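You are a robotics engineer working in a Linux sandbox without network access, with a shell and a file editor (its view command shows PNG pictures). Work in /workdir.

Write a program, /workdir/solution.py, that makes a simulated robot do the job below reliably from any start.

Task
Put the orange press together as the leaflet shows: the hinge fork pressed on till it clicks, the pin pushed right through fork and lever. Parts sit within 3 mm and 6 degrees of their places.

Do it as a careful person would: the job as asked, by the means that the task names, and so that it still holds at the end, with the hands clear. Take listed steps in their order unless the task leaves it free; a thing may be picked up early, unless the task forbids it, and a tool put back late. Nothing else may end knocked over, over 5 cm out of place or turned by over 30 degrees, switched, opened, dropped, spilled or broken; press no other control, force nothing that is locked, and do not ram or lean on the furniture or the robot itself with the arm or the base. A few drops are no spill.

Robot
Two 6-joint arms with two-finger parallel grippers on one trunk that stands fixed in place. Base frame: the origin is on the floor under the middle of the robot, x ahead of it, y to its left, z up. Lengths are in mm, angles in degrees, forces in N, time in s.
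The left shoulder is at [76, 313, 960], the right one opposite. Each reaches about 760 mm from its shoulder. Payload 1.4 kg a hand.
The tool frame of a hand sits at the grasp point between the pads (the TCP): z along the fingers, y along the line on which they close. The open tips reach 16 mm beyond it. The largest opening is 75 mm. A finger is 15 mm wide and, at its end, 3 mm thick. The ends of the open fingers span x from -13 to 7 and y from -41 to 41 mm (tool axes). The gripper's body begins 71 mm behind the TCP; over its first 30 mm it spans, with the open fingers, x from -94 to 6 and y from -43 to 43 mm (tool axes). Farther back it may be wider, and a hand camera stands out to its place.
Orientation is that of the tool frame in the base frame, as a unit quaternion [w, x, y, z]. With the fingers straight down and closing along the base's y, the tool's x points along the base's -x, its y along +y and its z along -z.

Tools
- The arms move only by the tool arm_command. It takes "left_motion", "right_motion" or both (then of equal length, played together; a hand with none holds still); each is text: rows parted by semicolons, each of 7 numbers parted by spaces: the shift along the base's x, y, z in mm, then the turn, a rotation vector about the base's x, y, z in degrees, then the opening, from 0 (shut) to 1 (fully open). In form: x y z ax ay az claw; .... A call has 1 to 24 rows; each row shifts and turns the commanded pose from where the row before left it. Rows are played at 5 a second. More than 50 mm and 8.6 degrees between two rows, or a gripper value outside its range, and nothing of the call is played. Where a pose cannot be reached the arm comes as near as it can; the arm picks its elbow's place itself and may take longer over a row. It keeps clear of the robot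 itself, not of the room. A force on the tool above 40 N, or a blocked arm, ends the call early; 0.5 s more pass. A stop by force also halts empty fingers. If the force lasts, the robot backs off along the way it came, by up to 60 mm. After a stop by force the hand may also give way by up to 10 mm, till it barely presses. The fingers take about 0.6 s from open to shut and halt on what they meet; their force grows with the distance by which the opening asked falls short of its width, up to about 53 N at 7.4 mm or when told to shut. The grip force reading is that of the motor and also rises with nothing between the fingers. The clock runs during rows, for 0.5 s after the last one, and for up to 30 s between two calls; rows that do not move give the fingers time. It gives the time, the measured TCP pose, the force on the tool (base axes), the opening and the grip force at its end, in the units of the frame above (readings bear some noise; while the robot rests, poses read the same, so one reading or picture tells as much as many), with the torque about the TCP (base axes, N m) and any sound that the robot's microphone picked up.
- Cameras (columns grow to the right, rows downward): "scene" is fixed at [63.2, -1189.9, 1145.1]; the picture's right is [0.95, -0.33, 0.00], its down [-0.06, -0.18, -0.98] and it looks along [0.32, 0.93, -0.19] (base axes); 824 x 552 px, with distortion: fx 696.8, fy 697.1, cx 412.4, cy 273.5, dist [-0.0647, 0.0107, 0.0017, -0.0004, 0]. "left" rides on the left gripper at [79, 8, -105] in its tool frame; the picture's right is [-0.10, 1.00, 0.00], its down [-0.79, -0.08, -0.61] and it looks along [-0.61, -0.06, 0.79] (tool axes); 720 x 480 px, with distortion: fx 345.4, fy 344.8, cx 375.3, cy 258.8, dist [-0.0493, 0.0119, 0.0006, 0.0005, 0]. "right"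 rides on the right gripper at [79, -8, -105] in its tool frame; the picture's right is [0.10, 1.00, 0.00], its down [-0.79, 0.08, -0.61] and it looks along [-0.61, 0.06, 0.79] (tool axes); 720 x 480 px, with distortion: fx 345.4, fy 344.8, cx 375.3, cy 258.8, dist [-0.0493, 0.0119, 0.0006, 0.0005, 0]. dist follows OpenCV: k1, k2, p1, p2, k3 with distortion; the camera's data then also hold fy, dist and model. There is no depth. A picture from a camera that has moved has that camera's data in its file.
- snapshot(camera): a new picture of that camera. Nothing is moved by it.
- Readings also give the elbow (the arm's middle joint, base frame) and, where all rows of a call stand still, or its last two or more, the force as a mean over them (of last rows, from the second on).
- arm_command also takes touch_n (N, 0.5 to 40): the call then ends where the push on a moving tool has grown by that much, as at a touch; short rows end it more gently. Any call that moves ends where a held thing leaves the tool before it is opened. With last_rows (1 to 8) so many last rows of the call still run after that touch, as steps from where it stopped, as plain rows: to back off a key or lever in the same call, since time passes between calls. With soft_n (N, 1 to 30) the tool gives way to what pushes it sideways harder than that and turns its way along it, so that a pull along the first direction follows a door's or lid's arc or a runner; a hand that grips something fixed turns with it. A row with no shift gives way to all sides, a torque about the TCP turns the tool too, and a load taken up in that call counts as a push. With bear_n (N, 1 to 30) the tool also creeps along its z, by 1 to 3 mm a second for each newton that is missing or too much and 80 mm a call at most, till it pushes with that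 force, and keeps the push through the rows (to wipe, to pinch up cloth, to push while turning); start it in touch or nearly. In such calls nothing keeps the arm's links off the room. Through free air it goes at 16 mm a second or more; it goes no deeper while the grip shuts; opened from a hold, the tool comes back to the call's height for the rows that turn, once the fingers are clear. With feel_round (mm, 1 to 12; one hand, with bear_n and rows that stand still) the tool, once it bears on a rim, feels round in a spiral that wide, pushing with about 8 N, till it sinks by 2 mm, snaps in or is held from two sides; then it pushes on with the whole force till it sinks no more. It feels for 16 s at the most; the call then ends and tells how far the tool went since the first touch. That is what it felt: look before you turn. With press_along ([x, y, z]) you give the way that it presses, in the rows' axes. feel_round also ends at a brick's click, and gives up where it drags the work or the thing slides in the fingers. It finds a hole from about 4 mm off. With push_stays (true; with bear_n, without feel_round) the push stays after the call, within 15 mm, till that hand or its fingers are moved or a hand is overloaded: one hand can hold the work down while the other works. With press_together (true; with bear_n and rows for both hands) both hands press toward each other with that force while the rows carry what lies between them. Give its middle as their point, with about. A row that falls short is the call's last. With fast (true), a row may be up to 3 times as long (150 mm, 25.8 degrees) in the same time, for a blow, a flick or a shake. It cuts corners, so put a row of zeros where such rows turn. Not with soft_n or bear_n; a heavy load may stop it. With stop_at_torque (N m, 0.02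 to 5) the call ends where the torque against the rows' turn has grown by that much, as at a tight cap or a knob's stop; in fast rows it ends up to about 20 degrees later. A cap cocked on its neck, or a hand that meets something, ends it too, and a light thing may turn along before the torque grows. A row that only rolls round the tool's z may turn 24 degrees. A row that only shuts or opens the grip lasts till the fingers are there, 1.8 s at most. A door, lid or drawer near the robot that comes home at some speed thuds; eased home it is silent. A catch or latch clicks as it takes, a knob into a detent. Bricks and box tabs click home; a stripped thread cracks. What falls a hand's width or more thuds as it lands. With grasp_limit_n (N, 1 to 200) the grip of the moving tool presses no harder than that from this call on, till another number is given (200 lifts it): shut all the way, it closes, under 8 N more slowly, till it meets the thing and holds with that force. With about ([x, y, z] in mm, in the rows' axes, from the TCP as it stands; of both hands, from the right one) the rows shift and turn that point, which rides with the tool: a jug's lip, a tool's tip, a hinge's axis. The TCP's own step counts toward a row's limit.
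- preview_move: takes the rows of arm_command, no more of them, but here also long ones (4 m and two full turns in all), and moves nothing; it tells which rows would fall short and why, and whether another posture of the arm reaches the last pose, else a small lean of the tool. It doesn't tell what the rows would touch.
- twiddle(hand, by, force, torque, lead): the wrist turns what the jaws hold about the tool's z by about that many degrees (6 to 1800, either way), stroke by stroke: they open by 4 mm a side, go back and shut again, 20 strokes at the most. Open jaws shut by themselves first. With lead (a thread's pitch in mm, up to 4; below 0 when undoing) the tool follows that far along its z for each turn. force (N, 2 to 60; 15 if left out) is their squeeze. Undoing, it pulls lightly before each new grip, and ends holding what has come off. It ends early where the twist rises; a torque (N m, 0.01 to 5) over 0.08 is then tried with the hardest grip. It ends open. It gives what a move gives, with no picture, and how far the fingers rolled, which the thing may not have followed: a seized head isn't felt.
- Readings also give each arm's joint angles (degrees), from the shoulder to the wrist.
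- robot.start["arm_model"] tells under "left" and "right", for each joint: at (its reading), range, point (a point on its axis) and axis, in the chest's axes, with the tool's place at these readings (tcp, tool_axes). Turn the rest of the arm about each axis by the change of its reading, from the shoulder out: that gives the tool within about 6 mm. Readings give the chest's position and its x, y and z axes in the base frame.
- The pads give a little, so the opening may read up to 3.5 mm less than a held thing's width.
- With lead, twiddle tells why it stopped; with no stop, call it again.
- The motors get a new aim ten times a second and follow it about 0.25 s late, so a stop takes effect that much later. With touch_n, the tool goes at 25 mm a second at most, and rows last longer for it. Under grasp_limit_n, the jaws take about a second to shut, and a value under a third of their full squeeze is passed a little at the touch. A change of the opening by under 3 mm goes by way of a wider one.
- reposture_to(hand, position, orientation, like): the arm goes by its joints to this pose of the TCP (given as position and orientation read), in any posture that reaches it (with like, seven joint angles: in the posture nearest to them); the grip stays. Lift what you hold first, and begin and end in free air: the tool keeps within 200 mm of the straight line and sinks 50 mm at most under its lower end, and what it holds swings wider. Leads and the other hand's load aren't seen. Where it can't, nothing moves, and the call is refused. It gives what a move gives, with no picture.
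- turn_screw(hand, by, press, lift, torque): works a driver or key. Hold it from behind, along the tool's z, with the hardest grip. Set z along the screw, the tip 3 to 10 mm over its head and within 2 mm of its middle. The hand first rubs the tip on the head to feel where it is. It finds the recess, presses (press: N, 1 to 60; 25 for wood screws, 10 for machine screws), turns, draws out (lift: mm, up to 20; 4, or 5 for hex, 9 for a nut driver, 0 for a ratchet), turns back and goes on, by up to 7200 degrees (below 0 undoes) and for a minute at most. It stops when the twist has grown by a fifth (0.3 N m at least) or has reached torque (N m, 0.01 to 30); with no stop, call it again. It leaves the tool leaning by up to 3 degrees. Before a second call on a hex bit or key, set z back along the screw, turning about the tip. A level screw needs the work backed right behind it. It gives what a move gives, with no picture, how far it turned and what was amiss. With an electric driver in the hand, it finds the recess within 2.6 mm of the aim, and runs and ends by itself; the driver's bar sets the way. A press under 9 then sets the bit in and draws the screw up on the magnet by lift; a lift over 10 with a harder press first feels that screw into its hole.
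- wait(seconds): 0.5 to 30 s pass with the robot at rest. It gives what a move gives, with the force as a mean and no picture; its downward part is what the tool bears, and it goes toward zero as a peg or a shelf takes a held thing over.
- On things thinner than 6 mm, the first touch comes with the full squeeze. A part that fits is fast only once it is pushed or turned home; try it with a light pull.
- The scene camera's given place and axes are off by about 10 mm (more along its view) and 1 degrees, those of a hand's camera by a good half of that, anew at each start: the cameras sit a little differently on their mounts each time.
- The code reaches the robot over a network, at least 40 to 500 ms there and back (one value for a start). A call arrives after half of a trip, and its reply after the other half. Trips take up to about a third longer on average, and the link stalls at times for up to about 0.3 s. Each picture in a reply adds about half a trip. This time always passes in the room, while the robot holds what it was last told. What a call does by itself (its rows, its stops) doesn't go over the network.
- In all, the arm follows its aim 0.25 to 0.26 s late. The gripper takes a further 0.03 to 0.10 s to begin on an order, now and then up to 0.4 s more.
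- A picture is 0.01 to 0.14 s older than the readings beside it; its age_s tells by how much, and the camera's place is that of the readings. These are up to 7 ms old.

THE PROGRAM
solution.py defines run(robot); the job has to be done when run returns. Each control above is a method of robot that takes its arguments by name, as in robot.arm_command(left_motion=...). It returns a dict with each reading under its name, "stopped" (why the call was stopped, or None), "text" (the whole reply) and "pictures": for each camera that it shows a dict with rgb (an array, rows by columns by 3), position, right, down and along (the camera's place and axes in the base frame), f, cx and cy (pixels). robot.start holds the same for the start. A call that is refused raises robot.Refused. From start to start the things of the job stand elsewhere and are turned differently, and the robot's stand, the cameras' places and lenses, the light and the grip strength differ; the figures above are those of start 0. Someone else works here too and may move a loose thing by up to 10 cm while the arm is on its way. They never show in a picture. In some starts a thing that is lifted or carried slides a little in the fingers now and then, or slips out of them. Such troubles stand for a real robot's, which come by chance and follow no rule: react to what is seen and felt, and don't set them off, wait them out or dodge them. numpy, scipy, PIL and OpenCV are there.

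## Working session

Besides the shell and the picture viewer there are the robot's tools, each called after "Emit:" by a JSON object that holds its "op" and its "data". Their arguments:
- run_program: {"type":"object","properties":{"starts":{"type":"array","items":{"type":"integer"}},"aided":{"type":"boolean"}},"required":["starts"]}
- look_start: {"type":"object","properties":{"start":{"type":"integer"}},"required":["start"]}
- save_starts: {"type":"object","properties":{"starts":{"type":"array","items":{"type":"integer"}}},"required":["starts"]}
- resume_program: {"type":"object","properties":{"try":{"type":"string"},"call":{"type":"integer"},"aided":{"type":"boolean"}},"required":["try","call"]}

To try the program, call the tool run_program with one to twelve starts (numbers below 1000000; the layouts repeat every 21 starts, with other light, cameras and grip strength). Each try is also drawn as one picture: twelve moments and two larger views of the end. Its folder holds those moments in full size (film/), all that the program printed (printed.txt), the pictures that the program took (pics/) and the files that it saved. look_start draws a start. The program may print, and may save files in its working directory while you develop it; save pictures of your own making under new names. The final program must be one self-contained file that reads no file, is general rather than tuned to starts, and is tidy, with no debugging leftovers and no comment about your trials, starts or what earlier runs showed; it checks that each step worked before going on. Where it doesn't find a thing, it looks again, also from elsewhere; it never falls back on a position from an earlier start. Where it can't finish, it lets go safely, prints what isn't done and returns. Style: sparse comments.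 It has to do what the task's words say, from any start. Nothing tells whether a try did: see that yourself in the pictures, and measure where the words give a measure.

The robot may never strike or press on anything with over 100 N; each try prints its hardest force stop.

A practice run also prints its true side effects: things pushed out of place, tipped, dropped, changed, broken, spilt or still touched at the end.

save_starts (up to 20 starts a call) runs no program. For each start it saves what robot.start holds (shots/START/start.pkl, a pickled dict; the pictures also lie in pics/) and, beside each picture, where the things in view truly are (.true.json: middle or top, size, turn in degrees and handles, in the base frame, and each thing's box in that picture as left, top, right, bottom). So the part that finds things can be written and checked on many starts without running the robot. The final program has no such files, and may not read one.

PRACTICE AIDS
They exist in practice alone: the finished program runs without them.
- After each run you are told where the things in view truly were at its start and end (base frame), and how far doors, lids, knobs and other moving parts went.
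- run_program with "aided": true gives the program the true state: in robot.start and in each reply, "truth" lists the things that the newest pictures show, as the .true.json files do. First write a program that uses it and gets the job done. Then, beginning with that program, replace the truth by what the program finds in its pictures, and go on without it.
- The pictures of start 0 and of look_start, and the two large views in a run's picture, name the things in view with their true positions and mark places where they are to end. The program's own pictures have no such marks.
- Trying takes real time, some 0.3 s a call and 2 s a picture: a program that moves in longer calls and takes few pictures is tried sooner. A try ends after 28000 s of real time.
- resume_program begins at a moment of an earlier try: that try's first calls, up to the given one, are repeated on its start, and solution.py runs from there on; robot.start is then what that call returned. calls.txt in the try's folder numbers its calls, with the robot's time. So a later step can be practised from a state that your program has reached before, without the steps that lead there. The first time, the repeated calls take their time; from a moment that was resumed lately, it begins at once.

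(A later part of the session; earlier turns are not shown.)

View /tmp/a.png

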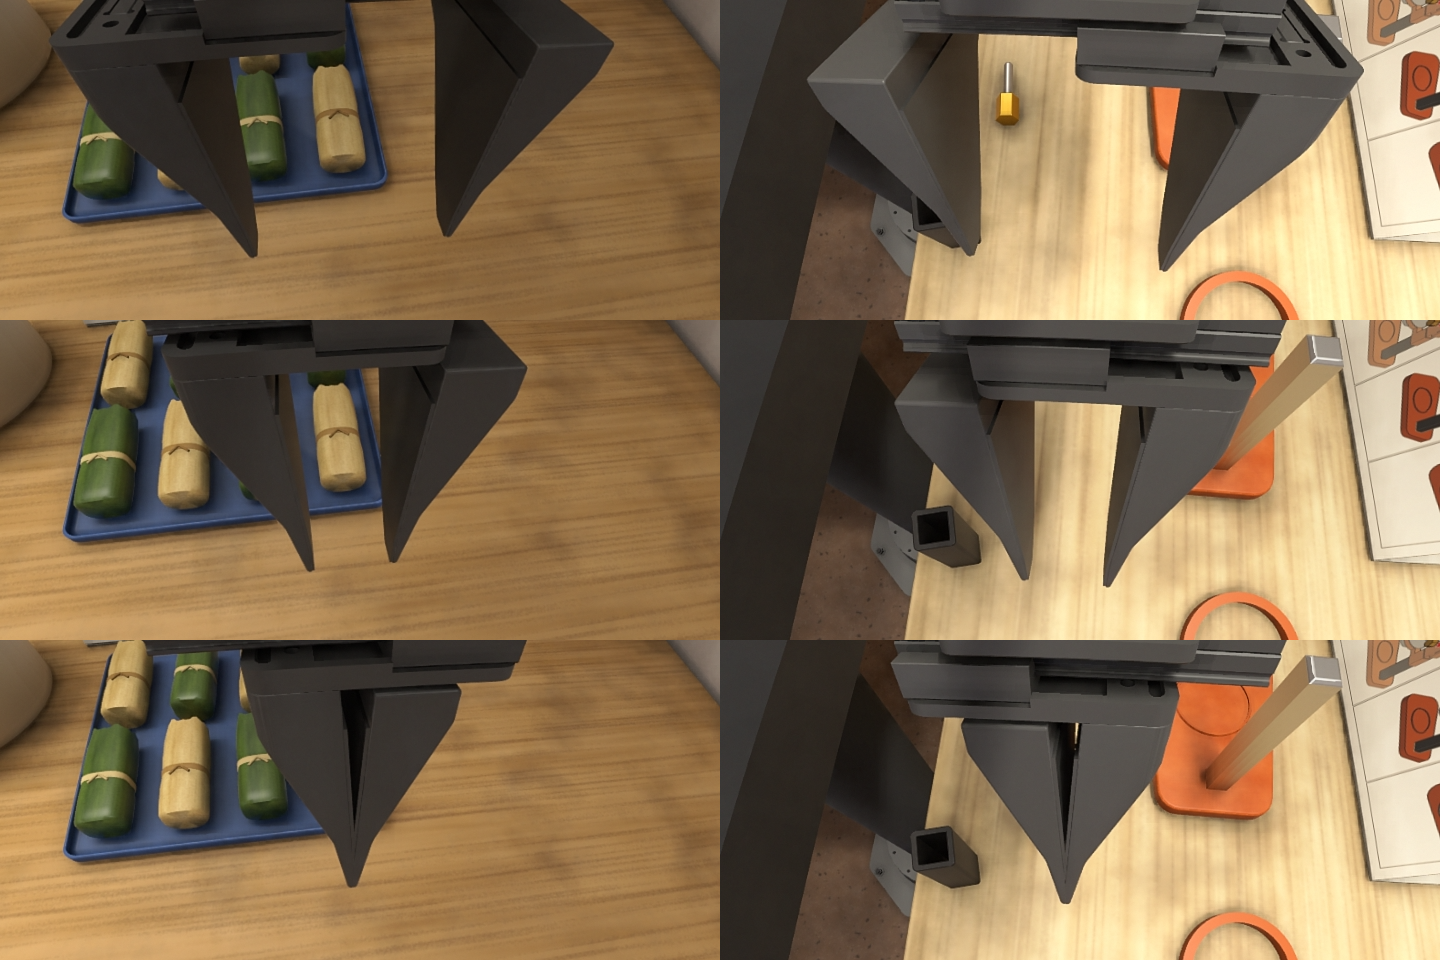

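View /tmp/b.png

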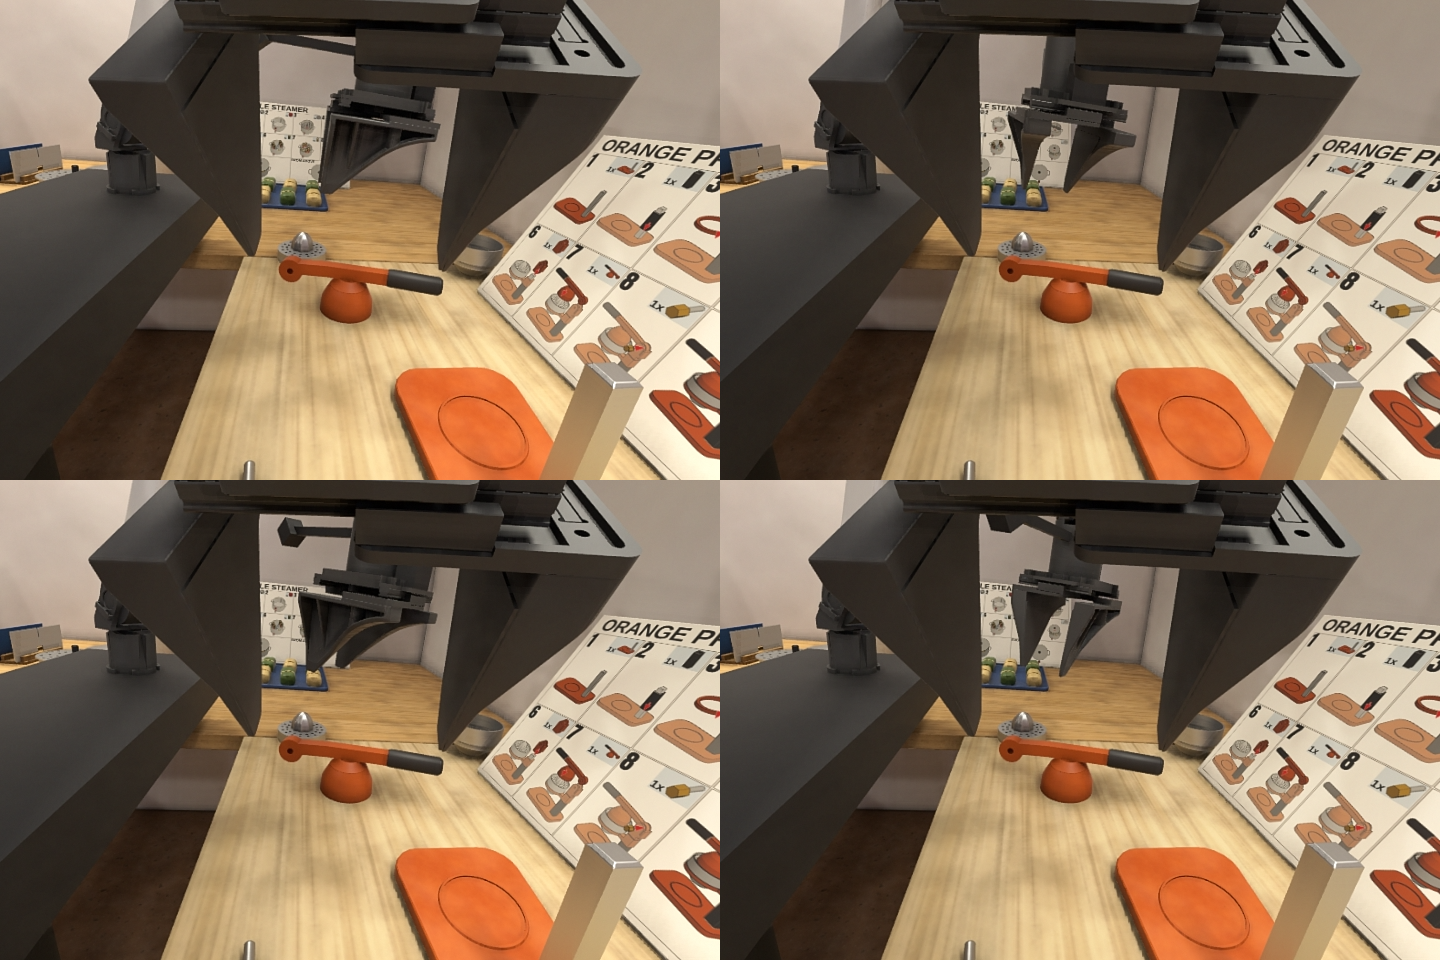

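```bash
cd /workdir
cat > /tmp/t.py <<'E'
import pickle,cv2,numpy as np
ims=[]
for s in range(21):
    d=pickle.load(open(f'shots/{s}/start.pkl','rb'))
    ims.append(cv2.resize(d['pictures']['left' if s%2 else 'right']['rgb'][::-1,::-1,::-1],(312,208),interpolation=cv2.INTER_AREA))
ims=ims[:20]
cv2.imwrite('/tmp/a.png',np.vstack([np.hstack(ims[i:i+5]) for i in range(0,20,5)]))
import json
for s in range(21):
    d=pickle.load(open(f'shots/{s}/start.pkl','rb'))
    for c in ('left','right'):
        im=d['pictures'][c]['rgb'].astype(float)+1
        out=[]
        for t in json.load(open(f'shots/{s}/pics/000_{c}.true.json'))['things']:
            if t['name'] in('hinge fork','press lever','hinge pin','cone strainer'):
                l,tp,r,b=t['box']; p=im[max(tp-10,0):b+10,max(l-10,0):r+10].reshape(-1,3)
                p=p[p.max(1)>70]
                if len(p)<300: continue
                X=np.c_[p[:,1]/p[:,0],p[:,2]/p[:,0]].astype(np.float32)
                _,lab,C=cv2.kmeans(X,2,None,(3,20,.001),3,cv2.KMEANS_PP_CENTERS)
                out.append(t['name'][6:9]+' '+' '.join('%.2f/%.2f/%d'%(*C[k],np.median(p[lab.ravel()==k,0])) for k in np.argsort(C[:,1])))
        if out: print(s,c[0],' | '.join(out))
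E
python3 /tmp/t.py
```

```text
Traceback (most recent call last):
  File "/tmp/t.py", line 16, in <module>
    l,tp,r,b=t['box']; p=im[max(tp-10,0):b+10,max(l-10,0):r+10].reshape(-1,3)
             ~^^^^^^^
KeyError: 'box'
```

View /tmp/a.png

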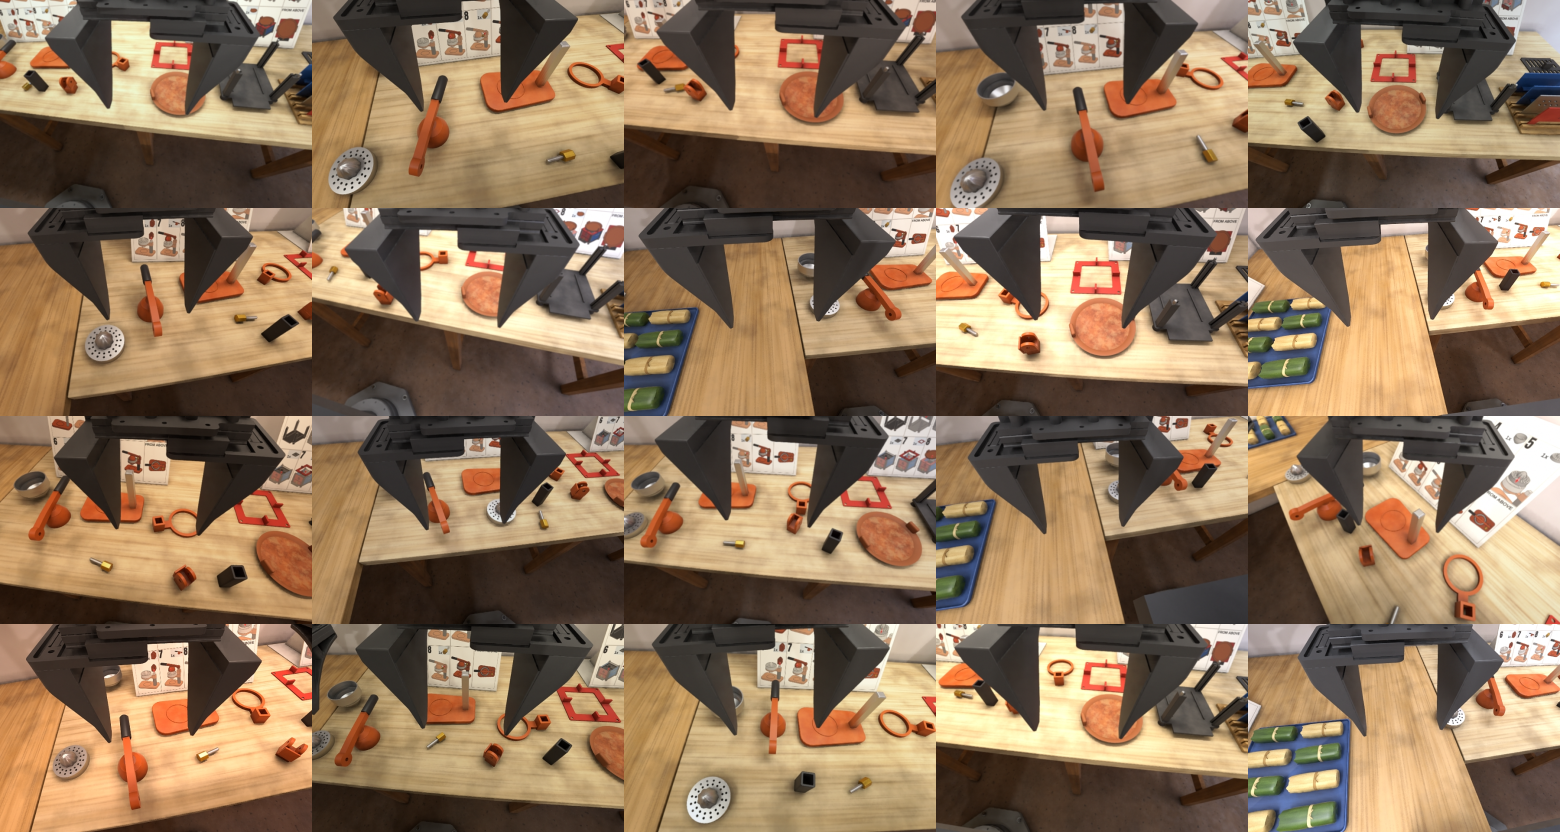

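```bash
cd /workdir; cat > /tmp/t.py <<'E'
import pickle,cv2,numpy as np,json
for s in range(0,21):
    d=pickle.load(open(f'shots/{s}/start.pkl','rb'))
    for c in (('left','right')[s%2==0],):
        im=d['pictures'][c]['rgb'].astype(float)+1
        g=np.median(im[380:400,(160 if c=='left' else 540):(200 if c=='left' else 580)].reshape(-1,3),0)
        out=['fing %.2f/%.2f/%d'%(g[1]/g[0],g[2]/g[0],g[0])]
        for t in json.load(open(f'shots/{s}/pics/000_{c}.true.json'))['things']:
            if t['name'] in('hinge fork','press lever','hinge pin','cone strainer') and 'box' in t:
                l,tp,r,b=t['box']; p=im[max(tp-10,0):b+10,max(l-10,0):r+10].reshape(-1,3)
                p=p[p.max(1)>90]
                if len(p)<300: continue
                X=np.c_[p[:,1]/p[:,0],p[:,2]/p[:,0]].astype(np.float32)
                _,lab,C=cv2.kmeans(X,2,None,(3,20,.001),3,cv2.KMEANS_PP_CENTERS)
                out.append(t['name'][6:9]+' '+' '.join('%.2f/%.2f/%d'%(*C[k],np.median(p[lab.ravel()==k,0])) for k in np.argsort(C[:,1])))
        if out: print(s,c[0],' | '.join(out))
E
python3 /tmp/t.py; python3 -c "
import pickle,cv2,numpy as np
L=pickle.load(open('runs/006_start1/log.pkl','rb'))
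im=L[1]['pic']['rgb'][200:,60:670,::-1]
im=(255*(im/255.)**.6).astype(np.uint8)
im=cv2.resize(im,None,fx=2.5,fy=2.5,interpolation=cv2.INTER_CUBIC)
for x in range(100,670,50): cv2.putText(im,str(x),(int((x-60)*2.5),15),0,.5,(255,0,0),1); cv2.line(im,(int((x-60+.5)*2.5),0),(int((x-60+.5)*2.5),25),(255,0,0))
for y in range(250,480,50): cv2.putText(im,str(y),(0,int((y-200)*2.5)),0,.5,(255,0,0),1); cv2.line(im,(0,int((y-200+.5)*2.5)),(25,int((y-200+.5)*2.5)),(255,0,0))
a=L[10]['pic']['rgb'][::-1,::-1,::-1][70:210,300:460]; b=L[12]['pic']['rgb'][::-1,::-1,::-1][70:210,280:440]
r=np.hstack([cv2.resize((255*(x/255.)**.6).astype(np.uint8),(762,667),interpolation=cv2.INTER_CUBIC) for x in (a,b)])
cv2.imwrite('/tmp/a.png',np.vstack([im[:,:1524],r]))"
```

```text
0 r fing 0.97/0.95/73 | lev 0.49/0.24/176 0.88/0.68/192 | pin 0.75/0.32/111 0.89/0.67/205 | for 0.48/0.23/138 0.90/0.68/225
1 l fing 0.91/0.82/45 | tra 0.81/0.55/159 0.95/0.89/161 | lev 0.48/0.25/155 0.83/0.60/170 | pin 0.72/0.24/145 0.86/0.63/162
2 r fing 0.89/0.83/61 | pin 0.60/0.25/165 0.81/0.59/198 | for 0.48/0.22/151 0.80/0.57/208
3 l fing 0.90/0.86/50 | tra 0.80/0.56/157 0.94/0.90/155 | lev 0.50/0.29/166 0.83/0.62/160 | pin 0.70/0.25/128 0.85/0.66/190 | for 0.46/0.22/104 0.84/0.64/207
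4 r fing 1.01/0.99/91 | pin 0.73/0.24/138 0.90/0.69/204 | for 0.51/0.27/132 0.89/0.69/204
5 l fing 0.88/0.80/50 | tra 0.80/0.58/170 0.91/0.84/173 | lev 0.47/0.24/173 0.80/0.57/190 | pin 0.66/0.18/130 0.81/0.57/198 | for 0.41/0.15/112 0.81/0.58/213
6 r fing 0.93/0.95/55 | lev 0.47/0.23/183 0.85/0.65/208 | pin 0.71/0.29/165 0.87/0.67/235 | for 0.47/0.23/146 0.86/0.66/235
7 l fing 0.86/0.76/42 | tra 0.84/0.64/181 0.96/0.94/211 | lev 0.46/0.23/167 0.82/0.62/189
8 r fing 0.88/0.85/52 | pin 0.72/0.31/196 0.95/0.77/256 | for 0.49/0.26/129 0.91/0.72/255
9 l fing 0.88/0.83/78 | tra 0.85/0.66/242 0.99/0.98/256 | lev 0.50/0.27/171 0.87/0.67/254 | pin 0.71/0.29/211 0.97/0.81/256
10 r fing 0.86/0.76/74 | lev 0.41/0.15/157 0.77/0.52/179 | pin 0.62/0.18/127 0.80/0.55/205 | for 0.46/0.22/128 0.78/0.53/199
11 l fing 0.95/0.95/63 | tra 0.87/0.68/191 0.99/0.97/212 | lev 0.50/0.27/172 0.86/0.66/201 | pin 0.72/0.26/123 0.86/0.67/190 | for 0.46/0.22/123 0.86/0.67/209
12 r fing 0.92/0.88/48 | tra 0.48/0.23/190 0.86/0.70/141 | lev 0.46/0.21/164 0.84/0.63/173 | pin 0.75/0.31/139 0.87/0.67/211 | for 0.50/0.28/130 0.85/0.66/210
13 l fing 0.96/0.96/78 | tra 0.86/0.67/180 0.96/0.96/174 | lev 0.48/0.25/138 0.83/0.64/179 | pin 0.86/0.66/216 0.89/0.72/228
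14 r fing 0.95/0.89/75 | tra 0.81/0.56/212 0.92/0.85/169 | lev 0.47/0.23/166 0.83/0.61/215 | pin 0.85/0.65/150 0.95/0.89/157 | for 0.50/0.28/134 0.83/0.61/172
15 l fing 0.77/0.65/57 | tra 0.74/0.51/225 0.82/0.72/177 | lev 0.44/0.22/207 0.76/0.53/231 | pin 0.59/0.19/166 0.80/0.57/255 | for 0.41/0.18/153 0.79/0.57/254
16 r fing 0.94/0.85/48 | tra 0.80/0.54/137 0.93/0.84/118 | lev 0.45/0.19/143 0.83/0.58/148 | pin 0.72/0.23/136 0.85/0.61/182 | for 0.50/0.25/128 0.84/0.60/184
17 l fing 0.92/0.84/63 | tra 0.86/0.63/155 0.99/0.95/193 | lev 0.51/0.27/191 0.86/0.65/199 | pin 0.72/0.25/152 0.87/0.64/180
18 r fing 0.87/0.77/53 | pin 0.58/0.24/122 0.86/0.62/240 | for 0.49/0.24/131 0.86/0.63/252
19 l fing 0.96/1.00/82 | tra 0.84/0.66/216 0.98/0.98/255 | lev 0.49/0.28/146 0.88/0.72/244
20 r fing 0.88/0.85/59 | pin 0.67/0.24/143 0.83/0.63/214 | for 0.47/0.25/130 0.83/0.64/200
```

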